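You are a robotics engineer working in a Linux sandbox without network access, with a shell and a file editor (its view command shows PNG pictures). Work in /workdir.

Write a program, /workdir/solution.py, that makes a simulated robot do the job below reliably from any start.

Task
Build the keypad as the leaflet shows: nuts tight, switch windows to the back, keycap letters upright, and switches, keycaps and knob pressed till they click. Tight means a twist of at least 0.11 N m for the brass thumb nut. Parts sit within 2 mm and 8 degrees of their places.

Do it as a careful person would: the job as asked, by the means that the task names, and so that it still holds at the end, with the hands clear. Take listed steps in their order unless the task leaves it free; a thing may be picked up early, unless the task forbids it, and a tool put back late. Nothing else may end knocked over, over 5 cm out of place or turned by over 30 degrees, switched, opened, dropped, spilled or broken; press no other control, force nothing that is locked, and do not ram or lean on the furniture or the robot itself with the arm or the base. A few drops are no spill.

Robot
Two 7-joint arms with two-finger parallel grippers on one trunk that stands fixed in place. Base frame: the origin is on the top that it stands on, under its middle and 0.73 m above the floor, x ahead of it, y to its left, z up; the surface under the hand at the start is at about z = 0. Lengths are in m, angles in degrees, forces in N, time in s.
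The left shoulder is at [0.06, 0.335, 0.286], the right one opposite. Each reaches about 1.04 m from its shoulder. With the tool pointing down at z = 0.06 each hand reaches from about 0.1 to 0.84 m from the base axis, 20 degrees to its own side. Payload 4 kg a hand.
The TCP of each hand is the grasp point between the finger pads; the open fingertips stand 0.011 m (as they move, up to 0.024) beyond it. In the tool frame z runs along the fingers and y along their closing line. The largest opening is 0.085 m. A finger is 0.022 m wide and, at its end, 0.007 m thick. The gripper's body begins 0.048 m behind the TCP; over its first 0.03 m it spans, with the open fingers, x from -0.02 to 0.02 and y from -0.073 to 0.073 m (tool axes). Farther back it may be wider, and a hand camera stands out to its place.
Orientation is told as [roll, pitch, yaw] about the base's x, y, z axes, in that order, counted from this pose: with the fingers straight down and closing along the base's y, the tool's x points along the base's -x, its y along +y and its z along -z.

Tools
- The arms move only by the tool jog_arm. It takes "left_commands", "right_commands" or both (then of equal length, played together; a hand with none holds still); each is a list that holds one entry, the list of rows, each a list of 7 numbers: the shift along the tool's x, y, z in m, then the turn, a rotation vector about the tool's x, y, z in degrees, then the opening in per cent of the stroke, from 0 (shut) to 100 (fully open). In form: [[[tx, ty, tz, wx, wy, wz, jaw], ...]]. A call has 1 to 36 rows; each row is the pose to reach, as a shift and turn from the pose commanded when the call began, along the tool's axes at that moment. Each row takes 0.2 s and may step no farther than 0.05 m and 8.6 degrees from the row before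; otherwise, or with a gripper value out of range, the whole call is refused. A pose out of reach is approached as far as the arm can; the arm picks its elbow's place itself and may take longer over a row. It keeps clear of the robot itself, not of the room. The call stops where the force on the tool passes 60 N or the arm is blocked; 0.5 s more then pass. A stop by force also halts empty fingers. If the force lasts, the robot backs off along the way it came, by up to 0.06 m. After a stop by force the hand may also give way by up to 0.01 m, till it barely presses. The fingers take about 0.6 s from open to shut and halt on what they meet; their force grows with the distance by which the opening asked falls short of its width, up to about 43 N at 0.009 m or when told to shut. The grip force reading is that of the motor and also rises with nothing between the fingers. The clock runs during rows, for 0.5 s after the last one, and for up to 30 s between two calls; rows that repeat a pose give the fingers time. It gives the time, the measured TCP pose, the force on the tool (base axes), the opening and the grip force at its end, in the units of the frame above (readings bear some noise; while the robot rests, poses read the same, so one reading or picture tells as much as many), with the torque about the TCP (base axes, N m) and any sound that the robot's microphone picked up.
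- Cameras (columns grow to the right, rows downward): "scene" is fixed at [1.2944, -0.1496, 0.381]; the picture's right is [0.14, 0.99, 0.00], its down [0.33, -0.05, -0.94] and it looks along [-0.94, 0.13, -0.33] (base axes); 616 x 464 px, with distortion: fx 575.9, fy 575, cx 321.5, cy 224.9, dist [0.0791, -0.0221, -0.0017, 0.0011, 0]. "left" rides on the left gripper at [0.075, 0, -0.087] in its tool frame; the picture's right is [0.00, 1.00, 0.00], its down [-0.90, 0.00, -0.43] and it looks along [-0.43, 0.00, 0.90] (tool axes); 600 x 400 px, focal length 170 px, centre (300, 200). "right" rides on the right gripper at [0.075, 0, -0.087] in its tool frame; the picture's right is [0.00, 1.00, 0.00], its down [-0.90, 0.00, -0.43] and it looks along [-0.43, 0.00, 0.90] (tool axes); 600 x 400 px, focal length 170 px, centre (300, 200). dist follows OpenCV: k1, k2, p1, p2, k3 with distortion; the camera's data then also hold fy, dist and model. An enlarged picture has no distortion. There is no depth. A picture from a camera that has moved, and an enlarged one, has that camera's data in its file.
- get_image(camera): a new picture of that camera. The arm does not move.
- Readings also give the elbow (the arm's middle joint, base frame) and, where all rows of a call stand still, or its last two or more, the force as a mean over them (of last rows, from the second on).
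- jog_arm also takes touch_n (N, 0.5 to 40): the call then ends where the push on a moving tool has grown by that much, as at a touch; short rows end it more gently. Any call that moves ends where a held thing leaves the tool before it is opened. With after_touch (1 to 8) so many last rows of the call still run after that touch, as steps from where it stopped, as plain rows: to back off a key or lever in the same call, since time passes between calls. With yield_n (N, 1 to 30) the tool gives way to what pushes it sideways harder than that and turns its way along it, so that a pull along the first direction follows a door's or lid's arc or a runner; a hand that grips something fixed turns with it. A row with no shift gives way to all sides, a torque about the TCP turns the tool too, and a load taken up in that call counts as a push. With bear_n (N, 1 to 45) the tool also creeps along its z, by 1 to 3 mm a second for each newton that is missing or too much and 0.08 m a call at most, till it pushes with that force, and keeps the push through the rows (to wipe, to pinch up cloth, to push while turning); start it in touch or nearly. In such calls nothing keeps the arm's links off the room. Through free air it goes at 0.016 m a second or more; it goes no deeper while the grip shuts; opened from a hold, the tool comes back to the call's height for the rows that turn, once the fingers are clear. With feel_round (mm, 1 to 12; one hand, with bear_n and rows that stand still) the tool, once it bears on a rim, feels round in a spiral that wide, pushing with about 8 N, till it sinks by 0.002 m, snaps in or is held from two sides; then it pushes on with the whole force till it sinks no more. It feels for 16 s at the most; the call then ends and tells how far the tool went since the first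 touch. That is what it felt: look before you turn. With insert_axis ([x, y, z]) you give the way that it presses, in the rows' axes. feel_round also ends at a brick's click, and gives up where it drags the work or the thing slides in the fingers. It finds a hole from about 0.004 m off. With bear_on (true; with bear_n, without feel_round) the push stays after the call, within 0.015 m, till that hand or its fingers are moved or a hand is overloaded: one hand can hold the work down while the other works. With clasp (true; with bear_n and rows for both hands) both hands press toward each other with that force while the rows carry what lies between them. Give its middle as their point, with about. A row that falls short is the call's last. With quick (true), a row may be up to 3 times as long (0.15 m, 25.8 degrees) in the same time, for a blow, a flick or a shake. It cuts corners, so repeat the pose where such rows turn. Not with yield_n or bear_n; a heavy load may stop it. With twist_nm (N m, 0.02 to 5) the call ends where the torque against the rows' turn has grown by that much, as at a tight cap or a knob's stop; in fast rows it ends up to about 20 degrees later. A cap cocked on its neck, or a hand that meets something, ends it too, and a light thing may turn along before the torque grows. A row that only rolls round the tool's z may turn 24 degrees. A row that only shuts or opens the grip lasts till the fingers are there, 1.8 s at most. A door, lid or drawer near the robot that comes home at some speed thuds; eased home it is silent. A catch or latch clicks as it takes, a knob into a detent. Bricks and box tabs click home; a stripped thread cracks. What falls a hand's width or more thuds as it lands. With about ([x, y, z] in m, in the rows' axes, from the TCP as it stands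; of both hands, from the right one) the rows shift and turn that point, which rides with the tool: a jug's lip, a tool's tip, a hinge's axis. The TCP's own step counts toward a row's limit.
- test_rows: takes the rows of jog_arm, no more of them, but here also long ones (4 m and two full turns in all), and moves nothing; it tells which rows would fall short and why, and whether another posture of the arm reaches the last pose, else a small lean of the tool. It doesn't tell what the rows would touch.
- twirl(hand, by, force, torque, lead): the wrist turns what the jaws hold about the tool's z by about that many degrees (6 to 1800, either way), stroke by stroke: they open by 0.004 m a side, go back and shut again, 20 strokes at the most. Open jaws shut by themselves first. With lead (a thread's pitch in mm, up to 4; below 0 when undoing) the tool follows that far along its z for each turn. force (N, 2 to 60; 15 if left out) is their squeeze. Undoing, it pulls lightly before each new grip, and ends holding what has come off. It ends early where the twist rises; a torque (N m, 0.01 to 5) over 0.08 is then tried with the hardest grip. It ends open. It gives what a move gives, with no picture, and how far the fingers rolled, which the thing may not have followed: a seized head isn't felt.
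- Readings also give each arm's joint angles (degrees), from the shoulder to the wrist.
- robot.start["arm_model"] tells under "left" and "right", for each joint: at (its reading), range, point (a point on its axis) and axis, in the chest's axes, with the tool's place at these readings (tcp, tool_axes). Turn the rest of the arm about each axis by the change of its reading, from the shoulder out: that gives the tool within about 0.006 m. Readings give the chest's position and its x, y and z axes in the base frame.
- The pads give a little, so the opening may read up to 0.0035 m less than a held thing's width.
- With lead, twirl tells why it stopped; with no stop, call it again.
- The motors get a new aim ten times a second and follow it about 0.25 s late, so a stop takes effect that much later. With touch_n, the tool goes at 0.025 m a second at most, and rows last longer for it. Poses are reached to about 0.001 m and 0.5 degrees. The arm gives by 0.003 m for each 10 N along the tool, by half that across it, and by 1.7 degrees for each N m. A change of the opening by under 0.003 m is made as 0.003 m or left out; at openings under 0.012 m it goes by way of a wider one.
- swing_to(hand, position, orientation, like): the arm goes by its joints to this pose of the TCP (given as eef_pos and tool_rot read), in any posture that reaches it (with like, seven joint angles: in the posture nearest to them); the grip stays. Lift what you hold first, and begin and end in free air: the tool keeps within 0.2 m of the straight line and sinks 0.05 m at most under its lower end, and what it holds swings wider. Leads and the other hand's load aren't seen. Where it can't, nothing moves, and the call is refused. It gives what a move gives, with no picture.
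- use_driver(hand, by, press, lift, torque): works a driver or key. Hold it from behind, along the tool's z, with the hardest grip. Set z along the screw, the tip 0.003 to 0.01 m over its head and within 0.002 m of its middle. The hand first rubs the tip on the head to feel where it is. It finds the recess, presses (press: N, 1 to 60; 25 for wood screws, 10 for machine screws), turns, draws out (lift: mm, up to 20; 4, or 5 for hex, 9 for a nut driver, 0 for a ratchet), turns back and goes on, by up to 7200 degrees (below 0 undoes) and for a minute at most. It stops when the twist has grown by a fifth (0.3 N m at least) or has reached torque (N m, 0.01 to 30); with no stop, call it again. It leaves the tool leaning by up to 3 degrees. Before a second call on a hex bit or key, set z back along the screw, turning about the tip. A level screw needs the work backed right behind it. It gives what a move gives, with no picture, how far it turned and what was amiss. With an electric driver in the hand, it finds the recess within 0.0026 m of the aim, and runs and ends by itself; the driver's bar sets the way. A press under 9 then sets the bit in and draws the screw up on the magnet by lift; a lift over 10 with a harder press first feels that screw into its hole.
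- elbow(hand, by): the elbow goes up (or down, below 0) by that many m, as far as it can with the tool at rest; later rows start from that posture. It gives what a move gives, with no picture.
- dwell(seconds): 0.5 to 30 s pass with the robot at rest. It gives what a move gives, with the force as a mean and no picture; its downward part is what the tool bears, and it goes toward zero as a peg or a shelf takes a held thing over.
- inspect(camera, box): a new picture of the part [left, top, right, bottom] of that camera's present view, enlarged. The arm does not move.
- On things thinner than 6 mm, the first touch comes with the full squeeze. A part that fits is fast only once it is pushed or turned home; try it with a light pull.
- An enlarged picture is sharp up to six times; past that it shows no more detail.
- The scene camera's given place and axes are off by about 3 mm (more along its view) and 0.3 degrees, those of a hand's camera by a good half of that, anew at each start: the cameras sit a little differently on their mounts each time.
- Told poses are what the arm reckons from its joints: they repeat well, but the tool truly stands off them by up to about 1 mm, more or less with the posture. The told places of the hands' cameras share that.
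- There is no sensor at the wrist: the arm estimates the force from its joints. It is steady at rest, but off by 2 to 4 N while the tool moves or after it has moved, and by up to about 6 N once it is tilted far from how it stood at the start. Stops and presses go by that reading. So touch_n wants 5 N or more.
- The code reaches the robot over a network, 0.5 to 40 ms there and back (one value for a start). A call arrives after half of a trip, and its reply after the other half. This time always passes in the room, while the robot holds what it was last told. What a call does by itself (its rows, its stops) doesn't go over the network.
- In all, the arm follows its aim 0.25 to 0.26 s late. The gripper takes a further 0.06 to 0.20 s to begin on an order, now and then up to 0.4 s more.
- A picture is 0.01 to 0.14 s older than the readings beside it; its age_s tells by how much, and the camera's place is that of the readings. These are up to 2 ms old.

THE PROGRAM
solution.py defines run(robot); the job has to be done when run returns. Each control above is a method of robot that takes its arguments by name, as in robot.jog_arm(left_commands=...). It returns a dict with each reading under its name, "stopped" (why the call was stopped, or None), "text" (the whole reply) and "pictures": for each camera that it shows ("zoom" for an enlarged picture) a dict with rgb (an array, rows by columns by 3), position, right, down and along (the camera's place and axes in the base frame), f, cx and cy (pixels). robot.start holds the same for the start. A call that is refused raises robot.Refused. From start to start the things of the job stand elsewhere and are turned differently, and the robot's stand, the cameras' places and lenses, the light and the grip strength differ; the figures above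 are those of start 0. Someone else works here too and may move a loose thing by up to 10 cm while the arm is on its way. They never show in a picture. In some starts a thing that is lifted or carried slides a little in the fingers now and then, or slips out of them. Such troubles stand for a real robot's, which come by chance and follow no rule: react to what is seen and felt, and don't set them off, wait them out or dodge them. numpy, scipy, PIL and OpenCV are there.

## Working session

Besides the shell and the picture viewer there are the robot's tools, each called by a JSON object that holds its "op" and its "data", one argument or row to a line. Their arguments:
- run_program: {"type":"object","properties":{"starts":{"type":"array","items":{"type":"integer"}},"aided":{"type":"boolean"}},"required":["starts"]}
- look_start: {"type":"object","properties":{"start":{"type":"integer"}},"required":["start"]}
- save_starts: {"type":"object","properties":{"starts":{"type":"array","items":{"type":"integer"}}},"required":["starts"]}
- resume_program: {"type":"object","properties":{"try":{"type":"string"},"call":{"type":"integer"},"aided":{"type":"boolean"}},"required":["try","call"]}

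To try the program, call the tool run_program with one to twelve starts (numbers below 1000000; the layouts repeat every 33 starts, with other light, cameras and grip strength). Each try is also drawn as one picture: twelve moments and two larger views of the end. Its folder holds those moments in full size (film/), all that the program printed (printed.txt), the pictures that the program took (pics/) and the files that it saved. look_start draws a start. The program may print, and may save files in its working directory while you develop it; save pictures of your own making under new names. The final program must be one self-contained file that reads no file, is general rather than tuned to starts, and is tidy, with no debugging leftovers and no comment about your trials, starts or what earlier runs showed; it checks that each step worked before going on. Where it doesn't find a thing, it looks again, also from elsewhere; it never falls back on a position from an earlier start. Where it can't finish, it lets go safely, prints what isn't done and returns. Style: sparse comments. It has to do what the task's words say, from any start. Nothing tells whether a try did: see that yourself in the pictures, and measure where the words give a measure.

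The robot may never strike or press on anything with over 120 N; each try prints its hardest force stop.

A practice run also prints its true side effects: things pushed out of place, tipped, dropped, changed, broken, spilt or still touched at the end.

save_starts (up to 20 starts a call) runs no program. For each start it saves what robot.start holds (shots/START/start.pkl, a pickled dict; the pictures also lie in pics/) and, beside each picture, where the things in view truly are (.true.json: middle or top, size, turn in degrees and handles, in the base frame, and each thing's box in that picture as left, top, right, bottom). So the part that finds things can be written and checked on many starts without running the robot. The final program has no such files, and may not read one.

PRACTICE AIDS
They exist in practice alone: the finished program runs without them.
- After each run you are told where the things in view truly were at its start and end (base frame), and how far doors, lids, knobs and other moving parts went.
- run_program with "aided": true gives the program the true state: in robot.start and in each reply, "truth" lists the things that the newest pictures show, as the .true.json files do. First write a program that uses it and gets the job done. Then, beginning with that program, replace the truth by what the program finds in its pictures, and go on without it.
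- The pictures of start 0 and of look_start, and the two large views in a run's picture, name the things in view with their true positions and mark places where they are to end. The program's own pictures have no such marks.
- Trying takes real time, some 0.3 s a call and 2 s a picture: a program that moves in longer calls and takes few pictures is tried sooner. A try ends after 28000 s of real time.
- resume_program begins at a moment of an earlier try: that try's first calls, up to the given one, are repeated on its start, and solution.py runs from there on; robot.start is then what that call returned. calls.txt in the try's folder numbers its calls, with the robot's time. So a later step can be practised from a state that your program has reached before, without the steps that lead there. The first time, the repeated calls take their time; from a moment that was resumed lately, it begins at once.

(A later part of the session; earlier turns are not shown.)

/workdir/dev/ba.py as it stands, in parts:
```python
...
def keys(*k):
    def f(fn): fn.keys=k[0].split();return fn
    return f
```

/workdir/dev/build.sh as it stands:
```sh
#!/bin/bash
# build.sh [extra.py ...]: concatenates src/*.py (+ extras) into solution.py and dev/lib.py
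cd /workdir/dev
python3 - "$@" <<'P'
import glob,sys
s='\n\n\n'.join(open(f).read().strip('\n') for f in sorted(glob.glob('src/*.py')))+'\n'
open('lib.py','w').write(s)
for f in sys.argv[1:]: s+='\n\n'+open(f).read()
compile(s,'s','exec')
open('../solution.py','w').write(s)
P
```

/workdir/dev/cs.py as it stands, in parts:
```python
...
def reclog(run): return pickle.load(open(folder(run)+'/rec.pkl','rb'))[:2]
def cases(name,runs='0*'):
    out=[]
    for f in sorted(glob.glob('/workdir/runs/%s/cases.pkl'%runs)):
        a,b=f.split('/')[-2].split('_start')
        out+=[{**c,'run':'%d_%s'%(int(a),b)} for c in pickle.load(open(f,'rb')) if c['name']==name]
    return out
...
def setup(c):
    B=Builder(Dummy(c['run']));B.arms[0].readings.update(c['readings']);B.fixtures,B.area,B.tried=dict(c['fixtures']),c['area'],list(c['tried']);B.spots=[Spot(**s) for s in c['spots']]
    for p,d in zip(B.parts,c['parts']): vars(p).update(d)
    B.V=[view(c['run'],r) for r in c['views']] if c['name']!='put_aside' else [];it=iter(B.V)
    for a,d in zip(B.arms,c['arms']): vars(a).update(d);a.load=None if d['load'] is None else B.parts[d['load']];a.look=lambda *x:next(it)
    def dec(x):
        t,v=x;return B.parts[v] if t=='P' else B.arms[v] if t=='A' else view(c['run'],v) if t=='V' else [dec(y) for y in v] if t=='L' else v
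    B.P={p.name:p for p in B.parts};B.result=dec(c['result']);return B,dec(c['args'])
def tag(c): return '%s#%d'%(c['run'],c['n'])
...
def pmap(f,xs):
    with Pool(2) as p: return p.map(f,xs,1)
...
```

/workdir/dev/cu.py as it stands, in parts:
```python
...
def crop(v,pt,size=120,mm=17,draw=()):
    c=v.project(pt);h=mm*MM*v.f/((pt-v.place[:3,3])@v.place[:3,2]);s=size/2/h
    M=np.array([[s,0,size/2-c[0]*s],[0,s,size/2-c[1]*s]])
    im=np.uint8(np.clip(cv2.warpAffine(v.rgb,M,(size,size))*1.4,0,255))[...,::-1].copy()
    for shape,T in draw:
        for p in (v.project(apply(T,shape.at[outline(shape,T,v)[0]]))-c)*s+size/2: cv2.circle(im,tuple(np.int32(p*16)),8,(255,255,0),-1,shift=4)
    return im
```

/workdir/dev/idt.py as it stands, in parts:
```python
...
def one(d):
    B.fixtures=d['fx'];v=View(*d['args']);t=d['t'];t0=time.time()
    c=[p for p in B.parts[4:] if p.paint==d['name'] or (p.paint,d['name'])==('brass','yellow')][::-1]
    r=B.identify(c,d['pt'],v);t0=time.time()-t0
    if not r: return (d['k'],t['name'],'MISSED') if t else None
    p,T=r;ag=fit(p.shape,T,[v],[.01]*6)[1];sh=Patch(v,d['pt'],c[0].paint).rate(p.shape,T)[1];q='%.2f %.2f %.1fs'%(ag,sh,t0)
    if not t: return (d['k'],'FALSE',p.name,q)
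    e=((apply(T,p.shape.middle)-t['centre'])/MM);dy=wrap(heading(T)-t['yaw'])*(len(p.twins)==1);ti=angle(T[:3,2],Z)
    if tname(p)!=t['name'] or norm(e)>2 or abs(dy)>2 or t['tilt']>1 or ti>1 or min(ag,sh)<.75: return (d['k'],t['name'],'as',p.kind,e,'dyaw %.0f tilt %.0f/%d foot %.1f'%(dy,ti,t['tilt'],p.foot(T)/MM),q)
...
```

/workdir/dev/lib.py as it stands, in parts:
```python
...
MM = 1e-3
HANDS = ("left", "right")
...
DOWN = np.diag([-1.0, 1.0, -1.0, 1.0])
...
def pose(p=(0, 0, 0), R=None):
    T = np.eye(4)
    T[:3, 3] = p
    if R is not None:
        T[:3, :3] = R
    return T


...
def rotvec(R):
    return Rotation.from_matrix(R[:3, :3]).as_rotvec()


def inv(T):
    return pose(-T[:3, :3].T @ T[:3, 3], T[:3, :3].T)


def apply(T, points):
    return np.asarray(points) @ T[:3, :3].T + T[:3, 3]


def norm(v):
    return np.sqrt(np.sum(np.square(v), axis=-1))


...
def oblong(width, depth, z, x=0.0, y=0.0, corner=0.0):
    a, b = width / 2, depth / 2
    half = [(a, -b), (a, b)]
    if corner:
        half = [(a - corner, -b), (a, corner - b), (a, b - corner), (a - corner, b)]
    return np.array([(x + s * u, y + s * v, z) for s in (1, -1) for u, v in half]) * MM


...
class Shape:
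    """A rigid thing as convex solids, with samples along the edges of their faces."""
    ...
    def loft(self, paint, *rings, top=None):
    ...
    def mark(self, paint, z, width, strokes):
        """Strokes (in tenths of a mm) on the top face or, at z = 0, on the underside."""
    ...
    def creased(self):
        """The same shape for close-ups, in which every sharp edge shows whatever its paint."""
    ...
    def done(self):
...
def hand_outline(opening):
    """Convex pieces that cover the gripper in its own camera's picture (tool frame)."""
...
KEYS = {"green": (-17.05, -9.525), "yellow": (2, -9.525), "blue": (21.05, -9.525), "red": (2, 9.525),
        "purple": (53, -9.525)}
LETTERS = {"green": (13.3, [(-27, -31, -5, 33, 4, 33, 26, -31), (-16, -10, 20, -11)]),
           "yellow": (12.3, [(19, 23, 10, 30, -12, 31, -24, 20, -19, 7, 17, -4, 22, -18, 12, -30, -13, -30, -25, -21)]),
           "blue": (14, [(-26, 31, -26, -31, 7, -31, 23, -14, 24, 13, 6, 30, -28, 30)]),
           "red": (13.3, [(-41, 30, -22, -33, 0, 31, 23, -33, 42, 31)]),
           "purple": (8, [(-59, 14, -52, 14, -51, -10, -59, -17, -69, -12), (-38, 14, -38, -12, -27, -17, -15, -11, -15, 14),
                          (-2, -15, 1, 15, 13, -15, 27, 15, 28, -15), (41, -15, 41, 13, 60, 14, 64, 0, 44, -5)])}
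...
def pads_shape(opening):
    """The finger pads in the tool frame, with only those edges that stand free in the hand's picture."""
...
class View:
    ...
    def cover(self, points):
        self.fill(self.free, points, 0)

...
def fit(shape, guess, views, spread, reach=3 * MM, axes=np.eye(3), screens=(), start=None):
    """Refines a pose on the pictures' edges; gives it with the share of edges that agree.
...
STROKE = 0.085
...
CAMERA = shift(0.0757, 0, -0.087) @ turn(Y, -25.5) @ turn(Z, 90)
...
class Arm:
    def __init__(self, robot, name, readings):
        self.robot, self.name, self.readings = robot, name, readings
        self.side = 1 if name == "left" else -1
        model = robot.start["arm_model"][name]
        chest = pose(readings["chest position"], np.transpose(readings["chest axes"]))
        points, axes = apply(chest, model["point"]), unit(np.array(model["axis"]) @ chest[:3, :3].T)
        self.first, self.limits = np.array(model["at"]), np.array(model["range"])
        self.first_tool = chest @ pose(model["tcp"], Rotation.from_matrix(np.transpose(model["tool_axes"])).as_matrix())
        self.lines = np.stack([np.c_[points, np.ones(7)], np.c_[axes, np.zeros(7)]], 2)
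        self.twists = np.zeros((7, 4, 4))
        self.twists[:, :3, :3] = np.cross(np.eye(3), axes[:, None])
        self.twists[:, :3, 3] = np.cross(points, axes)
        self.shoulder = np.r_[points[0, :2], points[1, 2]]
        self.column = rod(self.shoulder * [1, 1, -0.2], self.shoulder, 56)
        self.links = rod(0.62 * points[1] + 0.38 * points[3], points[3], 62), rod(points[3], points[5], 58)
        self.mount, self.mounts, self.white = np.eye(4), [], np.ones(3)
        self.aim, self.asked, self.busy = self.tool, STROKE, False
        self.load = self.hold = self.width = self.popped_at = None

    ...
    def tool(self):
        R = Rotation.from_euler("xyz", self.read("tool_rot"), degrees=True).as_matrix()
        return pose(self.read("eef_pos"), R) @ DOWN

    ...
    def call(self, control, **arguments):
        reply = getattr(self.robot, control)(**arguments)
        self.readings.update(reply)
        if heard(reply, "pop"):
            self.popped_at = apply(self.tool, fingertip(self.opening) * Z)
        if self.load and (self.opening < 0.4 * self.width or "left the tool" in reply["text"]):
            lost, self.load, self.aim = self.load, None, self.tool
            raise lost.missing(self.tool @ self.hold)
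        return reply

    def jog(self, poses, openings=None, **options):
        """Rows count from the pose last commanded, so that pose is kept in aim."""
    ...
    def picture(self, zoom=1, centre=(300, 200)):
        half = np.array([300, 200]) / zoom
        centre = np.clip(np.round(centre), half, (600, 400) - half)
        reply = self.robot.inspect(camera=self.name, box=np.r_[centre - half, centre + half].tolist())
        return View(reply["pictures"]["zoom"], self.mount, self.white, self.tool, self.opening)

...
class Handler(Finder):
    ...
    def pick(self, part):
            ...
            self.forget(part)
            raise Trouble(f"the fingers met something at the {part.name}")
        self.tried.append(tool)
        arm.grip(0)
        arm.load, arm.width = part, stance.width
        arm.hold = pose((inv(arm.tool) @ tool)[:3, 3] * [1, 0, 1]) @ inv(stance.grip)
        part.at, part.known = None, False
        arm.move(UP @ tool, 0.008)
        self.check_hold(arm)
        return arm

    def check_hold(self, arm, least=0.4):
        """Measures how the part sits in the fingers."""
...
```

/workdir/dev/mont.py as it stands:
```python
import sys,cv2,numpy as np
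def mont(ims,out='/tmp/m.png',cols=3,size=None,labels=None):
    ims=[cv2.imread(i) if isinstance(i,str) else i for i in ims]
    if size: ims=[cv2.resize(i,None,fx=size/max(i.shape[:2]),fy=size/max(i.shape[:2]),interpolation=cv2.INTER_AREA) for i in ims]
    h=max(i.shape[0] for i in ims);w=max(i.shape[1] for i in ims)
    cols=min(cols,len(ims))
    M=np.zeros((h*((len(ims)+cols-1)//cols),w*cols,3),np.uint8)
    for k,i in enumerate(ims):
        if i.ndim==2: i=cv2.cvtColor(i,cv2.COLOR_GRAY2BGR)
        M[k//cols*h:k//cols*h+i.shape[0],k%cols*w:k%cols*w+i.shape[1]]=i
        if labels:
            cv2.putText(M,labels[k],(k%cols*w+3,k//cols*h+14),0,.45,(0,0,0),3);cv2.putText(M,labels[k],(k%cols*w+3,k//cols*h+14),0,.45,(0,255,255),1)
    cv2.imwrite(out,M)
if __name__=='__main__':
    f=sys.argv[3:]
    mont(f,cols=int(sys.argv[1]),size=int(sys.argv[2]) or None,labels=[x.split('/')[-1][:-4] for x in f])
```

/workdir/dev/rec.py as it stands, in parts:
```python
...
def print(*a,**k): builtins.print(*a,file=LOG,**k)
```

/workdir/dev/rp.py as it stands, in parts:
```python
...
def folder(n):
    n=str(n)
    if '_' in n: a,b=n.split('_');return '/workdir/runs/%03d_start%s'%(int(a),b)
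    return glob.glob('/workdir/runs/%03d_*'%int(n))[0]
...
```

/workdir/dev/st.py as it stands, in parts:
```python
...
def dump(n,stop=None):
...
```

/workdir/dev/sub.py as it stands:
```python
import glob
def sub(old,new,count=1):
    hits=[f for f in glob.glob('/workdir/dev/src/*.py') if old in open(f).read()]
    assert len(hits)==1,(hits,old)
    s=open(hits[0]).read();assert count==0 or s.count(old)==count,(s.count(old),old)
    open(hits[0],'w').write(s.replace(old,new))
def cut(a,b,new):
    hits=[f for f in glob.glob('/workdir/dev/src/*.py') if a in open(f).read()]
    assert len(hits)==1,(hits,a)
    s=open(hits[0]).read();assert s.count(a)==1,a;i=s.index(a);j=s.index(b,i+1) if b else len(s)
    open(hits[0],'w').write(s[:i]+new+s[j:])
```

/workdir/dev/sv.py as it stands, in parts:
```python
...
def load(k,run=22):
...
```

View /tmp/m.png

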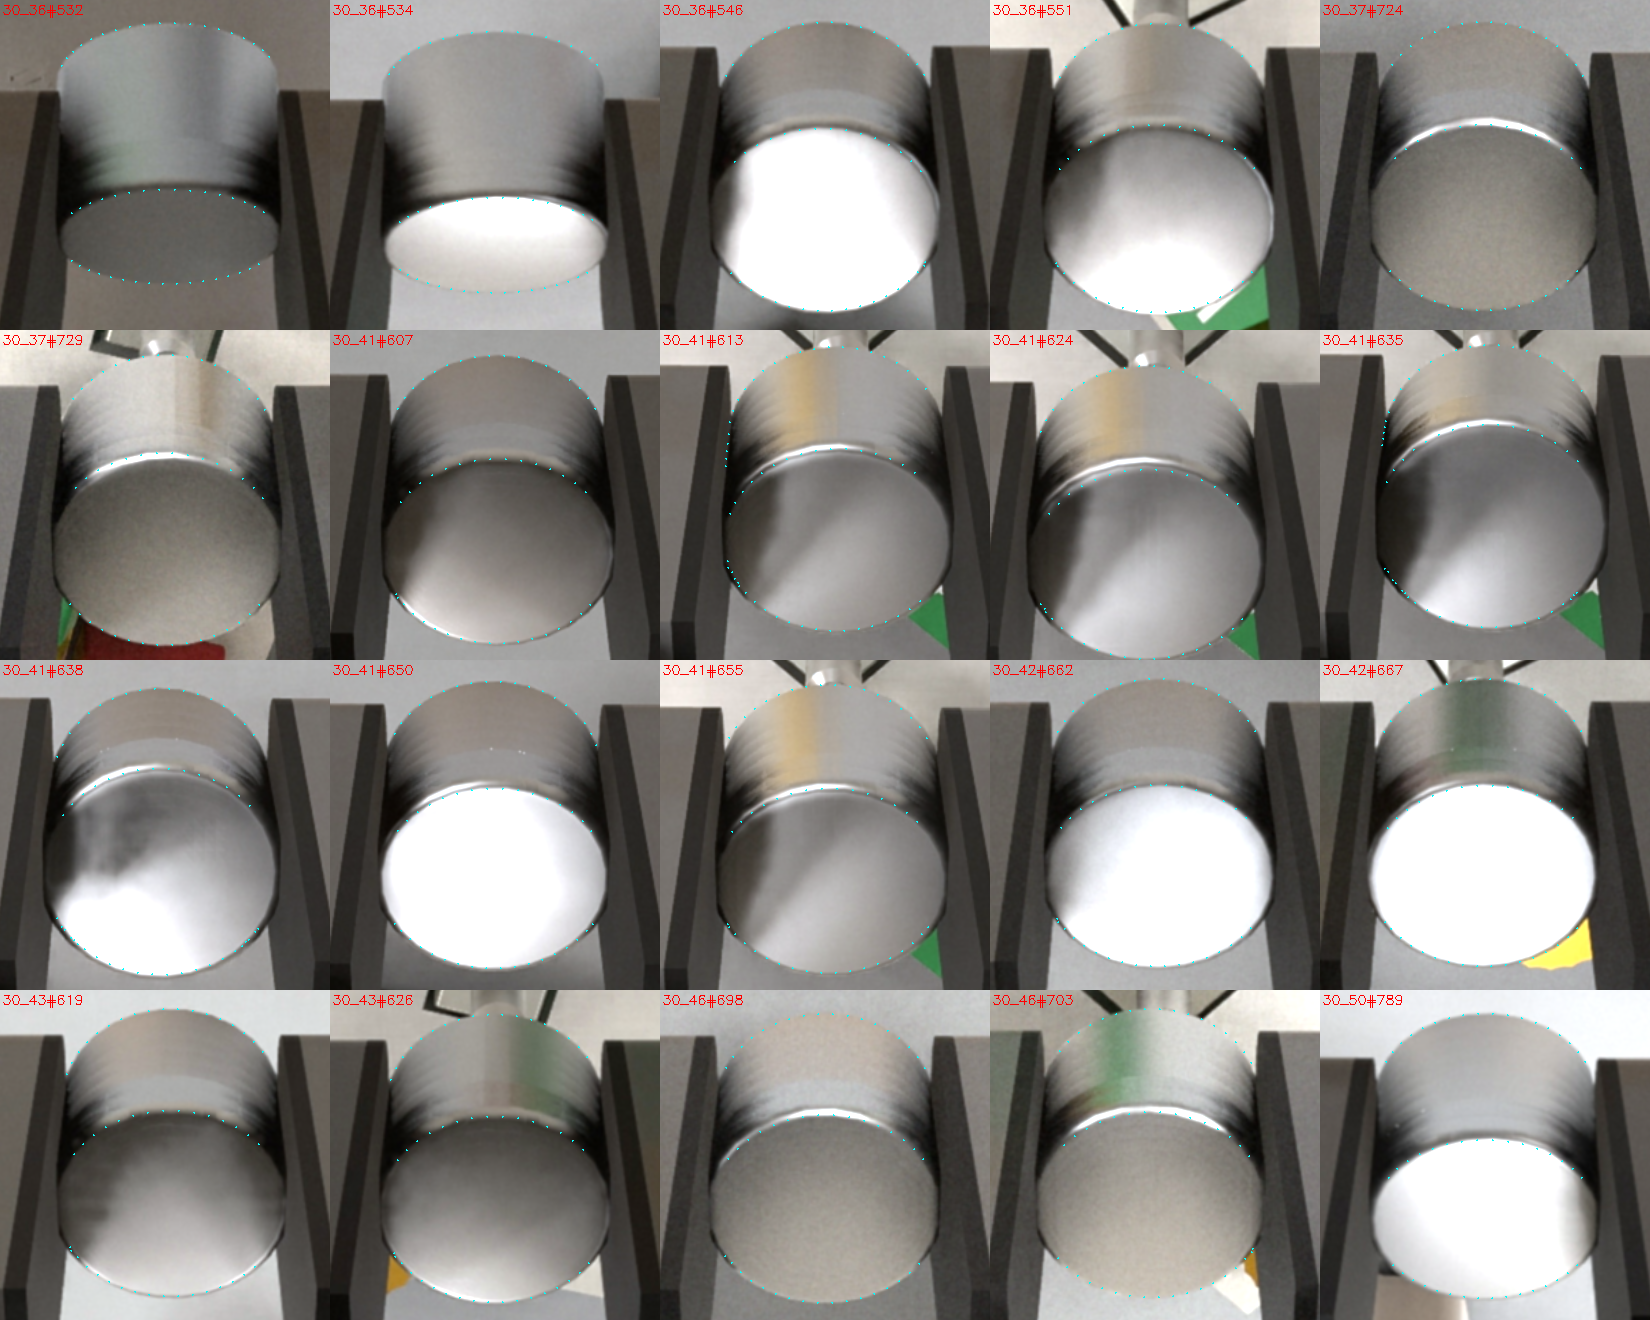

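```bash
cd /workdir/dev && cat > /tmp/t1.py <<'E'
from cs import *
for c in cases('check_hold','030_start41')[-22:]:
    B,a=setup(c);arm=a[0];p=arm.load;v=B.V[0]
    M=inv(arm.tool)@v.told;O=c['holds'][B.arms.index(arm)]
    v.free[:]=1
    P,ag=max((fit(pads_shape(arm.opening+d*MM),arm.tool,[v],(.3,2,.3,.01,.01,.01),1.5*MM,arm.tool[:3,:3],[(p.shape,arm.tool@O)]) for d in (-.6,-.3,0,.3,.6)),key=itemgetter(1))
    print(tag(c),p.name[:9],arm.name[0],'w%.1f'%(arm.opening/MM),M[:3,3]/MM,np.degrees(rotvec(inv(CAMERA)@M)),'hold y %.2f'%(O[1,3]/MM),'pads',(inv(arm.tool)@P)[:3,3]/MM,'%.2f'%ag)
E
OMP_NUM_THREADS=1 python3 - < /tmp/t1.py
```

```text
30_41#443 blue swit r w13.6 [ 76.49  -0.12 -86.91] [-0.03  0.02 -0.  ] hold y -0.03 pads [-0.13 -0.82 -0.06] 0.68
30_41#459 red switc r w13.9 [ 76.8   -0.1  -86.47] [-0.08 -0.05  0.03] hold y -0.11 pads [ 0.18 -0.49  0.14] 0.56
30_41#464 red switc r w13.9 [ 76.45   0.18 -87.14] [0.   0.01 0.04] hold y 0.24 pads [-0.25 -0.66 -0.04] 0.62
30_41#481 purple sw l w13.6 [ 75.61  -0.76 -86.94] [-0.07 -0.02  0.04] hold y -0.19 pads [-0.13  0.15 -0.07] 0.49
30_41#486 purple sw l w13.6 [ 75.25  -0.65 -87.44] [ 0.03 -0.02 -0.01] hold y -0.09 pads [-0.41  0.29 -0.21] 0.58
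30_41#499 green key r w17.1 [ 76.13  -0.05 -87.33] [ 0.01 -0.    0.07] hold y 0.01 pads [-0.49  0.2  -0.27] 0.60
30_41#505 green key r w17.1 [ 76.72   0.04 -86.93] [-0.02 -0.06  0.02] hold y -0.00 pads [-0.    0.19 -0.  ] 0.41
30_41#519 yellow ke l w17.1 [ 75.51  -0.63 -87.27] [-0.06  0.01  0.07] hold y -0.03 pads [-0.33 -0.39 -0.16] 0.60
30_41#524 yellow ke l w17.1 [ 75.32  -0.31 -87.3 ] [ 0.02 -0.    0.02] hold y 0.21 pads [-0.33 -0.07 -0.18] 0.59
30_41#541 blue keyc r w17.1 [ 76.46   0.2  -87.04] [-0.   -0.01  0.02] hold y 0.18 pads [-0.15 -0.12 -0.08] 0.58
30_41#546 blue keyc r w17.1 [ 76.28   0.12 -86.41] [-0.09  0.06  0.01] hold y 0.39 pads [-0.2  -0.08 -0.08] 0.54
30_41#565 red keyca r w17.7 [ 76.81   0.06 -86.93] [ 0.02 -0.    0.  ] hold y 0.08 pads [ 0.19 -0.16  0.12] 0.57
30_41#571 red keyca r w17.7 [ 76.58   0.19 -87.23] [ 0.04 -0.03  0.04] hold y 0.23 pads [-0.2  -0.1  -0.13] 0.47
30_41#588 purple ke l w17.1 [ 75.38  -0.57 -87.06] [ 0.05 -0.    0.03] hold y 0.03 pads [-0.13 -0.24 -0.06] 0.57
30_41#593 purple ke l w17.1 [ 75.61  -0.68 -87.52] [-0.01 -0.01 -0.  ] hold y -0.07 pads [-0.27 -0.35 -0.14] 0.54
30_41#607 knob r w20.9 [ 76.17   0.14 -86.8 ] [ 0.03 -0.01  0.06] hold y 0.13 pads [-0.21 -0.11 -0.09] 0.58
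30_41#613 knob r w20.9 [ 76.03   1.09 -85.31] [-0.04  0.03  0.09] hold y 1.08 pads [0.19 0.8  0.12] 0.57
30_41#624 knob r w20.9 [ 75.89   0.14 -87.47] [ 0.04  0.   -0.02] hold y 0.34 pads [-0.66 -0.03 -0.38] 0.58
30_41#635 knob r w20.9 [ 76.4    0.86 -85.67] [-0.05 -0.01  0.06] hold y 0.91 pads [0.3  0.33 0.19] 0.57
30_41#638 knob r w20.9 [ 76.71   0.12 -86.9 ] [-0.01  0.08  0.05] hold y 0.48 pads [0.09 0.03 0.04] 0.58
30_41#650 knob r w20.9 [ 76.44  -0.44 -86.53] [-0.    0.07 -0.  ] hold y -0.19 pads [0.04 0.15 0.06] 0.46
30_41#655 knob r w20.9 [ 76.19   0.17 -86.77] [0.02 0.05 0.07] hold y 0.06 pads [-0.18 -0.26 -0.09] 0.57
```

```bash
cd /workdir/dev && cat > /tmp/t1.py <<'E'
from cs import *
st,log=reclog('30_41')
print(log[613][2].keys());print(log[613][2]['text'][:600]);print(log[613][2]['pictures'])
def tool(r,h): return pose(r[h+'_eef_pos'],Rotation.from_euler('xyz',r[h+'_tool_rot'],degrees=True).as_matrix())@DOWN
for h in HANDS: print(h,apply(inv(tool(st,h)),st['pictures'][h]['position'])/MM)
for i in range(605,640):
    n,k,r=log[i]
    if n=='inspect': print(i+1,n,r.get('clock'),apply(inv(T),r['pictures']['zoom']['position'])/MM,r['pictures']['zoom'].get('age_s'))
    else: T=tool(r,'right');print(i+1,n,r['clock'],T[:3,3]/MM,r['right_tool_rot'],len(k.get('right_commands',[[]])[0]),np.round(r['right_joint angles']))
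E
OMP_NUM_THREADS=1 python3 - < /tmp/t1.py
```

```text
dict_keys(['stopped', 'text', '6.00 times; it has an f, cx and cy of its own', 'pictures'])
6.00 times; it has an f, cx and cy of its own
{'zoom': {'position': array([0.49, 0.22, 0.16]), 'right': array([ 0.07, -1.  , -0.  ]), 'down': array([-0.9 , -0.06,  0.44]), 'along': array([-0.44, -0.03, -0.9 ]), 'f': 1018.6, 'cx': 300.0, 'cy': 14.0, 'age_s': 0.121}}
left [ 75.4  -0.3 -87.3]
right [ 76.7   -0.23 -86.9 ]
606 jog_arm 1136.4 [610.7 -96.8  25.9] [0.2, 0.0, 94.7] 2 [  24.   56.    1.   71.   -2.   54. -107.]
607 jog_arm 1138.3 [610.6 -96.8  72. ] [0.2, 0.0, 94.7] 6 [  24.   52.    2.   70.   -2.   59. -107.]
608 inspect None [ 76.17   0.14 -86.8 ] 0.104
609 swing_to 1142.1 [610.6 -96.7  71.5] [0.2, 0.0, 94.7] 0 [  24.   52.    2.   70.   -2.   59. -107.]
610 swing_to 1145.9 [414.6 218.5  93.9] [-0.2, -0.4, -176.0] 0 [ 57.  58.   0.  51.  -1.  70. -52.]
611 inspect None [ 76.75   0.09 -87.34] 0.098
612 inspect None [ 76.85   0.1  -87.44] 0.11
613 jog_arm 1148.2 [416.2 220.6  76.3] [-0.3, -0.3, -176.0] 1 [ 57.  59.   0.  52.  -1.  69. -52.]
614 inspect None [ 76.03   1.09 -85.31] 0.121
615 jog_arm 1152.4 [416.4 221.2  59. ] [0.5, -0.1, -176.0] 12 [ 57.  61.   1.  51.  -0.  68. -53.]
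616 jog_arm 1153.3 [416.6 221.6  59.3] [0.4, -0.1, -176.0] 1 [ 57.  61.   1.  51.  -0.  68. -53.]
617 jog_arm 1161.2 [415.9 221.   58.6] [0.1, -0.1, -176.1] 36 [ 57.  61.   0.  52.  -1.  67. -53.]
618 jog_arm 1162.1 [415.9 221.   58.6] [0.1, -0.1, -176.1] 1 [ 57.  61.   0.  52.  -1.  67. -53.]
619 jog_arm 1170.1 [416.6 221.3  58. ] [0.3, -0.2, -176.0] 36 [ 57.  61.   1.  52.  -0.  68. -53.]
620 jog_arm 1172.0 [416.4 221.8  98.5] [0.3, -0.2, -176.0] 6 [ 57.  59.   1.  49.  -0.  72. -53.]
621 jog_arm 1173.0 [416.4 221.8  98. ] [0.3, -0.2, -176.0] 1 [ 57.  59.   1.  49.  -0.  72. -53.]
622 inspect None [ 76.5    0.21 -86.97] 0.105
623 inspect None [ 76.5    0.21 -86.97] 0.103
624 jog_arm 1175.6 [417.4 222.4  77.2] [0.3, -0.2, -176.1] 2 [ 57.  60.   1.  50.  -1.  70. -53.]
625 inspect None [ 75.89   0.14 -87.47] 0.119
626 jog_arm 1179.3 [416.8 221.7  58.6] [-0.1, 0.6, -176.0] 12 [ 58.  60.   1.  53.  -0.  66. -53.]
627 jog_arm 1180.4 [416.6 221.3  58.1] [0.1, 0.4, -176.0] 2 [ 58.  61.   1.  53.  -0.  67. -53.]
628 jog_arm 1188.3 [417.  220.9  57.6] [-0.3, 0.6, -176.1] 36 [ 57.  60.   1.  54.  -0.  66. -53.]
629 jog_arm 1189.2 [417.  220.6  57.4] [-0.3, 0.6, -176.1] 1 [ 57.  60.   1.  53.  -0.  66. -53.]
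630 jog_arm 1197.1 [417.1 221.2  54.6] [0.0, 0.4, -176.4] 36 [ 57.  61.   1.  53.  -0.  66. -53.]
631 jog_arm 1199.0 [417.1 220.8  96.5] [0.0, 0.4, -176.4] 6 [ 57.  58.   1.  51.  -0.  71. -53.]
632 jog_arm 1200.0 [416.6 221.1  95.8] [0.0, 0.4, -176.4] 1 [ 57.  58.   1.  51.  -0.  71. -53.]
633 inspect None [ 76.74   0.28 -86.87] 0.105
634 inspect None [ 76.74   0.28 -86.97] 0.094
635 jog_arm 1202.4 [417.  221.7  76.3] [0.0, 0.4, -176.4] 1 [ 58.  60.   1.  52.  -1.  69. -53.]
636 inspect None [ 76.4    0.86 -85.67] 0.11
637 jog_arm 1203.9 [417.1 221.3  95.7] [0.0, 0.4, -176.4] 1 [ 58.  58.   1.  50.  -1.  71. -53.]
638 swing_to 1206.2 [438.7 106.1  71.9] [-0.8, 7.8, 160.3] 0 [ 53.  48.  -0.  80.  10.  50. -79.]
639 inspect None [ 76.71   0.12 -86.9 ] 0.106
640 jog_arm 1209.7 [438.6 105.2  25.6] [-0.7, 7.8, 160.3] 12 [ 53.  52.   0.  82.  10.  44. -79.]
```

```bash
cd /workdir/dev && python3 - <<'E'
from sub import *
sub('''        self.readings.update(reply)
''','''        self.readings.update(reply)
        self.settled = False
''')
sub('''        self.aim, self.asked, self.busy = self.tool, STROKE, False
''','''        self.aim, self.asked, self.busy, self.settled = self.tool, STROKE, False, True
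''')
sub('''        half = np.array([300, 200]) / zoom
''','''        if not self.settled:
            self.jog([self.aim])
            self.settled = True
        half = np.array([300, 200]) / zoom
''')
E
bash build.sh; cat > hold.py <<'E'
from cs import *
def toolof(r,h): return pose(r[h+'_eef_pos'],Rotation.from_euler('xyz',r[h+'_tool_rot'],degrees=True).as_matrix())@DOWN
def chain(run):
    C=cases('check_hold',os.path.basename(folder(run)));S={}
    for c in C:
        for n,_,_,tool,_ in c['views']:
            _,k,r=reclog(run)[1][n-1];S.setdefault(k['camera'],[]).append(apply(inv(tool),r['pictures']['zoom']['position']))
    S={h:np.median(v,0) for h,v in S.items()};prev=None
    for c in C:
        B,a=setup(c);arm=a[0];i=B.arms.index(arm)
        arm.readings[arm.name+'_eef_pos']=B.V[0].told[:3,3]-arm.tool[:3,:3]@S[arm.name]
        for v in B.V:
            v.free[:]=1
            for q in hand_outline(arm.opening): v.cover(apply(arm.tool,q))
        c['fresh']=prev is None or not np.allclose(prev,arm.hold)
        if not c['fresh']: arm.hold=new
        c['guess']=arm.hold
        yield c,B,a
        prev,new=c['holds'][i],arm.hold
E
cat > /tmp/t1.py <<'E'
from hold import *
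def f(run):
    out=[]
    for c,B,a in chain(run):
        arm=a[0];p=arm.load;g=arm.tool@arm.hold
        T,ag=fit(p.detail, g, B.V, (2, 0.3, 1, 0.5, 3, 0.5), 1.5 * MM, arm.tool[:3,:3])
        try: B.check_hold(*a)
        except Trouble: pass
        N=arm.tool@arm.hold;m=p.shape.middle
        d=(apply(arm.hold,m)-apply(c['guess'],m))/MM;r=np.degrees(rotvec(arm.hold@inv(c['guess'])))
        ag2=fit(p.detail,N,B.V,[.01]*6)[1];im=None
        if ag<.75 or norm(d)>1.5:
            im=np.hstack([crop(B.V[0],apply(g,m),200,18,[(p.detail,X)]) for X in (T,N)]);cv2.putText(im,tag(c),(2,14),0,.45,(0,0,255))
        out.append((tag(c),p.name,c['fresh'],ag,ag2,d,r,im))
    return out
O=sum(pmap(f,['30_%d'%k for k in (36,37,41,42,43,46,50,62)]),[])
for o in O:
    if o[-1] is not None: print(*o[:3],'%.2f %.2f'%o[3:5],np.round(o[5],1),'%.0f'%o[6][1])
for kind in ('nut','switch','keycap','knob','board','plate'):
    for fr in (1,0):
        D=np.array([[*o[5],o[6][1]] for o in O if o[1].endswith(kind) and o[2]==fr]);print(kind,fr,len(D),np.median(D,0),np.percentile(np.abs(D),80,0))
pickle.dump([o[-1] for o in O if o[-1] is not None and o[1] not in('base','board','plate')],open('/tmp/ims.pkl','wb'))
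E
OMP_NUM_THREADS=1 python3 - < /tmp/t1.py
```

```text
30_36#61 base True 0.68 0.88 [-0.8  0.  -0.4] 0
30_36#494 red keycap False 0.58 0.75 [-0.1 -0.   0. ] 5
30_37#545 green keycap True 0.70 0.70 [0.3 0.1 0. ] 1
30_37#564 yellow keycap True 0.57 0.61 [0.1 0.1 0.2] 2
30_37#567 yellow keycap False 0.72 0.74 [ 0.6 -0.1 -0.1] 0
30_37#583 yellow keycap True 0.66 0.65 [ 0.3  0.1 -0. ] -0
30_37#616 blue keycap True 0.73 0.74 [ 0.  -0.1 -0.2] -1
30_41#265 right nut True 0.70 0.70 [-0.3  0.3  0. ] -1
30_41#270 right nut False 0.69 0.69 [0.  0.1 0.1] -0
30_41#362 green switch True 0.70 0.70 [ 0.1 -0.   0.2] -1
30_41#365 green switch False 0.69 0.69 [ 0.3 -0.  -0. ] -2
30_41#565 red keycap True 0.71 0.63 [-0.6  0.1  0.1] -0
30_41#588 purple keycap True 0.75 0.75 [ 0.5 -0.1  0.3] 2
30_42#545 yellow keycap True 0.74 0.71 [-0.1  0.3 -0. ] 1
30_42#565 blue keycap True 0.68 0.68 [-0.4  0.3  0.4] 4
30_42#625 purple keycap True 0.75 0.75 [-0.2 -0.  -0.4] -4
30_42#628 purple keycap False 0.66 0.66 [0.  0.1 0.1] 1
30_43#544 red keycap True 0.64 0.64 [-0.1  0.1  0.1] 3
30_43#546 red keycap False 0.53 0.69 [ 1.5  0.  -2.4] -3
30_43#581 purple keycap True 0.70 1.00 [ 2.3 -0.  -0.1] 16
30_46#564 blue keycap True 0.73 0.73 [-0.5  0.2  0.5] 0
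30_46#611 blue keycap True 0.69 0.71 [-0.3 -0.3  0.2] -2
30_50#275 right nut True 0.70 1.00 [-1.7 -0.   3. ] -0
30_50#504 yellow switch True 0.60 0.88 [ 2.   0.  -0.7] -1
30_50#724 blue keycap True 0.68 0.80 [-0.8 -0.   1.5] 3
30_50#748 red keycap False 0.73 0.83 [-0.7  0.   1.5] 2
30_62#534 blue switch False 0.57 0.87 [-1.  -0.   3.9] -0
30_62#779 green keycap True 0.43 0.88 [4.6 0.  2.3] -5
30_62#781 green keycap False 0.68 0.80 [ 0.1  0.  -0.2] 2
nut 1 17 [-0.27  0.06  0.04 -1.37] [0.47 0.22 0.24 1.75]
nut 0 17 [-0.05  0.01  0.01 -0.18] [0.23 0.16 0.27 0.49]
switch 1 74 [-0.1   0.03  0.18 -0.28] [0.41 0.15 0.4  1.02]
switch 0 72 [-0.08  0.02  0.15 -0.08] [0.33 0.21 0.32 0.77]
keycap 1 55 [-0.13 -0.01  0.34  2.93] [0.49 0.15 0.54 3.73]
keycap 0 54 [ 0.01 -0.    0.08  0.26] [0.45 0.12 0.35 1.37]
knob 1 9 [-0.    0.12  0.12  0.13] [0.21 0.2  0.42 1.09]
knob 0 12 [-0.1   0.01  0.1  -0.19] [0.3  0.16 0.42 0.69]
board 1 10 [-0.04 -0.03 -0.01 -0.04] [0.25 0.17 0.26 0.2 ]
board 0 9 [ 0.12 -0.06 -0.01  0.05] [0.3  0.16 0.14 0.11]
plate 1 10 [-0.01  0.04 -0.1  -0.08] [0.26 0.32 0.48 0.15]
plate 0 9 [ 0.05  0.02  0.03 -0.05] [0.18 0.16 0.21 0.08]
```

```bash
cd /workdir/dev && cat > /tmp/t1.py <<'E'
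from hold import *
D=[]
for run in ['30_%d'%k for k in (36,37,41,42,43,46,50,62)]:
    for c,B,a in chain(run):
        arm=a[0];p=arm.load
        if p.kind=='keycap' and c['fresh'] and arm.tool[2,2]<-.97 and (arm.tool@arm.hold)[2,2]>.999:
            v=B.V[0];v.hue=v.saturation=v.glare=None;D.append((tag(c),p.paint,arm.tool,arm.hold,v))
print(len(D));pickle.dump(D,open('/tmp/caps.pkl','wb'))
ims=[]
for t,col,tool,hold,v in D[::3][:12]:
    sh=[p for p in KIT if p.name==col+' keycap'][0].detail
    T,ag=fit(sh,tool@hold,[v],(2,.3,.05,.1,.1,.5),1.5*MM,tool[:3,:3]);v.rgb=(v.rgb/180)**.7*180
    im=crop(v,apply(T,sh.middle),420,13,[(sh,T)]);cv2.putText(im,'%s %.2f'%(t,ag),(2,14),0,.45,(0,0,255));ims.append(im)
cv2.imwrite('/tmp/m.png',np.vstack([np.hstack(ims[i:i+4]) for i in range(0,12,4)]))
E
OMP_NUM_THREADS=1 python3 - < /tmp/t1.py
```

```text
45
```

View /tmp/m.png

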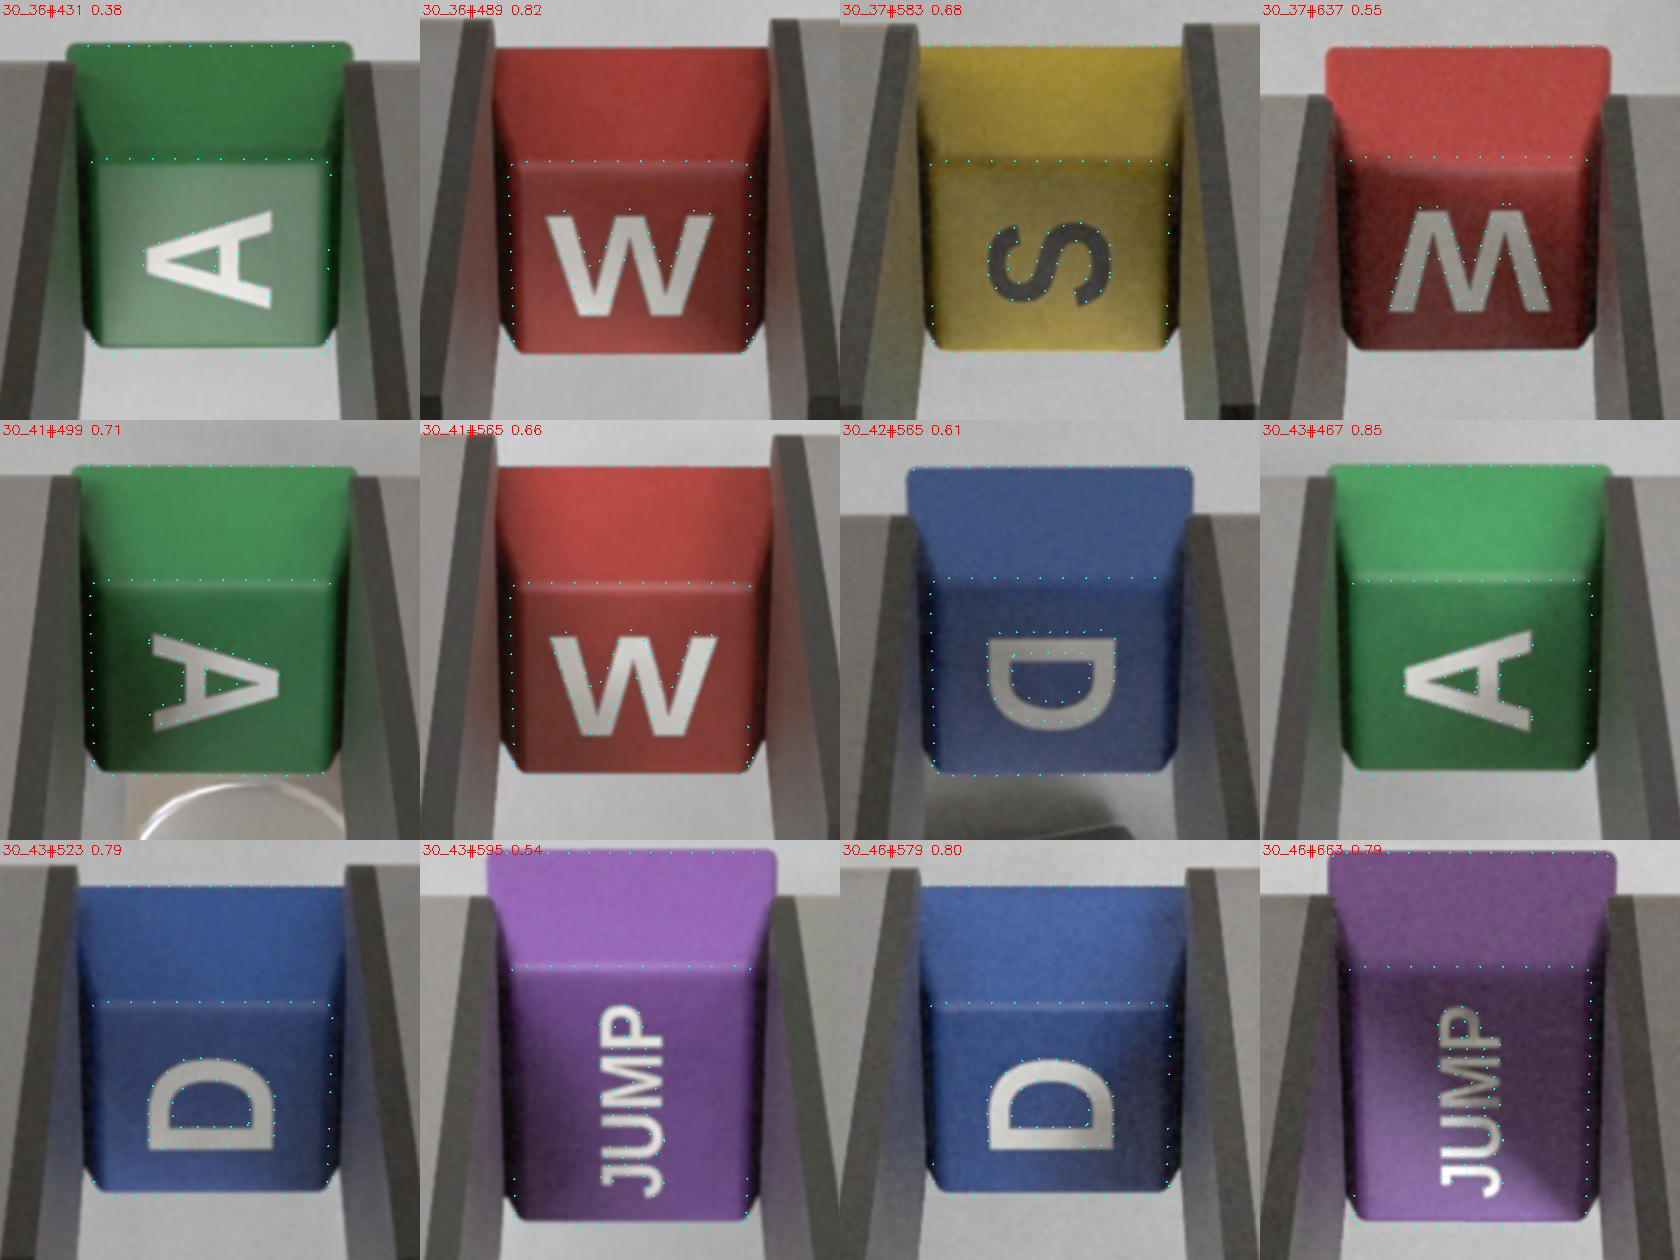

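```bash
cd /workdir/dev && cat > /tmp/t1.py <<'E'
from cs import *
from scipy.optimize import minimize
D=pickle.load(open('/tmp/caps.pkl','rb'))
def cap(colour,w,s,t,h,L=LETTERS):
    shape, wider = Shape(1.3), 4.76 * (colour == "purple")
    shape.loft(colour, *[oblong(d + wider, d, z, corner=0.45) for d, z in ((w, 0), (w, s), (t, h))])
    shape.mark("dark" if colour == "yellow" else "light", h, *L[colour])
    return shape.done().creased()
def ev(P):
    S={c:cap(c,*P) for c in KEYS};R=[]
    for t,col,tool,hold,v in D:
        sh=S[col];g=tool@hold
        T,ag=fit(sh,g,[v],(2,.3,1,.5,3,.5),1.5*MM,tool[:3,:3]);d=inv(tool)@T
        R.append((ag,*(d[:3,3]-hold[:3,3])/MM,np.degrees(rotvec(d@inv(hold)))[1]))
    return P,np.mean(R,0),np.std(R,0)
for r in pmap(ev,[(w,4.2,t,h) for w in (17.45,17.7) for t in (14.2,13.9,13.6,13.3) for h in (10.1,10.3,10.5,10.7)]): print(*r)
E
OMP_NUM_THREADS=1 python3 - < /tmp/t1.py; python3 - <<'E'
import json,glob
for t in json.load(open(glob.glob('/workdir/shots/0/pics/*scene*.true.json')[0])): 
    if 'keycap' in t['name'] or 'knob' in t['name']: print(t)
E
```

```text
(17.45, 4.2, 14.2, 10.1) [0.82 0.23 0.02 0.05 3.12] [0.09 0.33 0.13 0.28 1.3 ]
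(17.45, 4.2, 14.2, 10.3) [0.83 0.1  0.03 0.24 2.7 ] [0.09 0.29 0.13 0.3  1.33]
(17.45, 4.2, 14.2, 10.5) [0.78 0.02 0.02 0.22 1.79] [0.07 0.24 0.15 0.27 1.28]
(17.45, 4.2, 14.2, 10.7) [ 0.75 -0.09  0.01  0.28  0.95] [0.06 0.23 0.13 0.28 1.26]
(17.45, 4.2, 13.9, 10.1) [ 0.82  0.3   0.   -0.24  2.32] [0.08 0.27 0.13 0.23 1.05]
(17.45, 4.2, 13.9, 10.3) [0.84 0.07 0.01 0.17 2.01] [0.07 0.28 0.15 0.23 1.02]
(17.45, 4.2, 13.9, 10.5) [ 0.81 -0.09  0.    0.32  1.24] [0.08 0.26 0.16 0.25 1.11]
(17.45, 4.2, 13.9, 10.7) [ 0.78 -0.19  0.    0.41  0.6 ] [0.07 0.24 0.15 0.3  1.03]
(17.45, 4.2, 13.6, 10.1) [ 0.8   0.27 -0.   -0.44  1.3 ] [0.08 0.28 0.14 0.26 1.  ]
(17.45, 4.2, 13.6, 10.3) [ 0.82  0.14 -0.   -0.11  1.25] [0.06 0.26 0.14 0.25 1.01]
(17.45, 4.2, 13.6, 10.5) [ 0.82 -0.13 -0.    0.34  0.88] [0.07 0.25 0.14 0.24 0.84]
(17.45, 4.2, 13.6, 10.7) [ 0.8  -0.27 -0.01  0.49  0.18] [0.08 0.24 0.13 0.29 0.85]
(17.45, 4.2, 13.3, 10.1) [ 0.78 -0.05  0.04 -0.29  0.11] [0.08 0.47 0.12 0.53 1.13]
(17.45, 4.2, 13.3, 10.3) [ 0.82  0.16  0.04 -0.36  0.29] [0.07 0.28 0.12 0.31 0.87]
(17.45, 4.2, 13.3, 10.5) [ 0.83 -0.05  0.03  0.03 -0.03] [0.07 0.23 0.11 0.26 0.85]
(17.45, 4.2, 13.3, 10.7) [ 0.84 -0.32  0.04  0.46 -0.41] [0.06 0.23 0.12 0.23 0.63]
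(17.7, 4.2, 14.2, 10.1) [0.81 0.   0.03 0.18 2.6 ] [0.09 0.32 0.13 0.27 1.46]
(17.7, 4.2, 14.2, 10.3) [ 0.78 -0.08  0.02  0.2   1.9 ] [0.08 0.24 0.15 0.26 1.34]
(17.7, 4.2, 14.2, 10.5) [ 0.76 -0.19  0.01  0.26  1.08] [0.05 0.24 0.14 0.28 1.26]
(17.7, 4.2, 14.2, 10.7) [ 0.73 -0.29 -0.    0.33  0.32] [0.07 0.25 0.13 0.33 1.28]
(17.7, 4.2, 13.9, 10.1) [0.83 0.   0.   0.06 2.02] [0.07 0.29 0.14 0.25 1.06]
(17.7, 4.2, 13.9, 10.3) [ 0.82 -0.18  0.    0.28  1.32] [0.08 0.26 0.16 0.23 1.13]
(17.7, 4.2, 13.9, 10.5) [ 0.78 -0.31  0.    0.4   0.6 ] [0.08 0.26 0.15 0.29 1.14]
(17.7, 4.2, 13.9, 10.7) [ 0.76 -0.39 -0.    0.49  0.03] [0.08 0.28 0.15 0.35 1.18]
(17.7, 4.2, 13.6, 10.1) [ 0.81  0.07 -0.   -0.22  1.1 ] [0.07 0.26 0.13 0.26 0.98]
(17.7, 4.2, 13.6, 10.3) [ 0.82 -0.21  0.    0.24  0.82] [0.07 0.26 0.13 0.23 1.  ]
(17.7, 4.2, 13.6, 10.5) [ 0.81 -0.39  0.    0.49  0.3 ] [0.08 0.25 0.13 0.29 0.86]
(17.7, 4.2, 13.6, 10.7) [ 0.76 -0.51  0.    0.59 -0.44] [0.09 0.26 0.13 0.36 0.89]
(17.7, 4.2, 13.3, 10.1) [ 0.81  0.06  0.03 -0.45  0.12] [0.07 0.3  0.12 0.33 1.04]
(17.7, 4.2, 13.3, 10.3) [ 0.83 -0.12  0.04 -0.07 -0.07] [0.07 0.23 0.12 0.24 0.85]
(17.7, 4.2, 13.3, 10.5) [ 0.83 -0.39  0.03  0.37 -0.42] [0.06 0.22 0.11 0.22 0.63]
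(17.7, 4.2, 13.3, 10.7) [ 0.84 -0.56  0.04  0.64 -0.89] [0.07 0.3  0.12 0.33 0.7 ]Traceback (most recent call last):
  File "<stdin>", line 3, in <module>
TypeError: string indices must be integers, not 'str'
```

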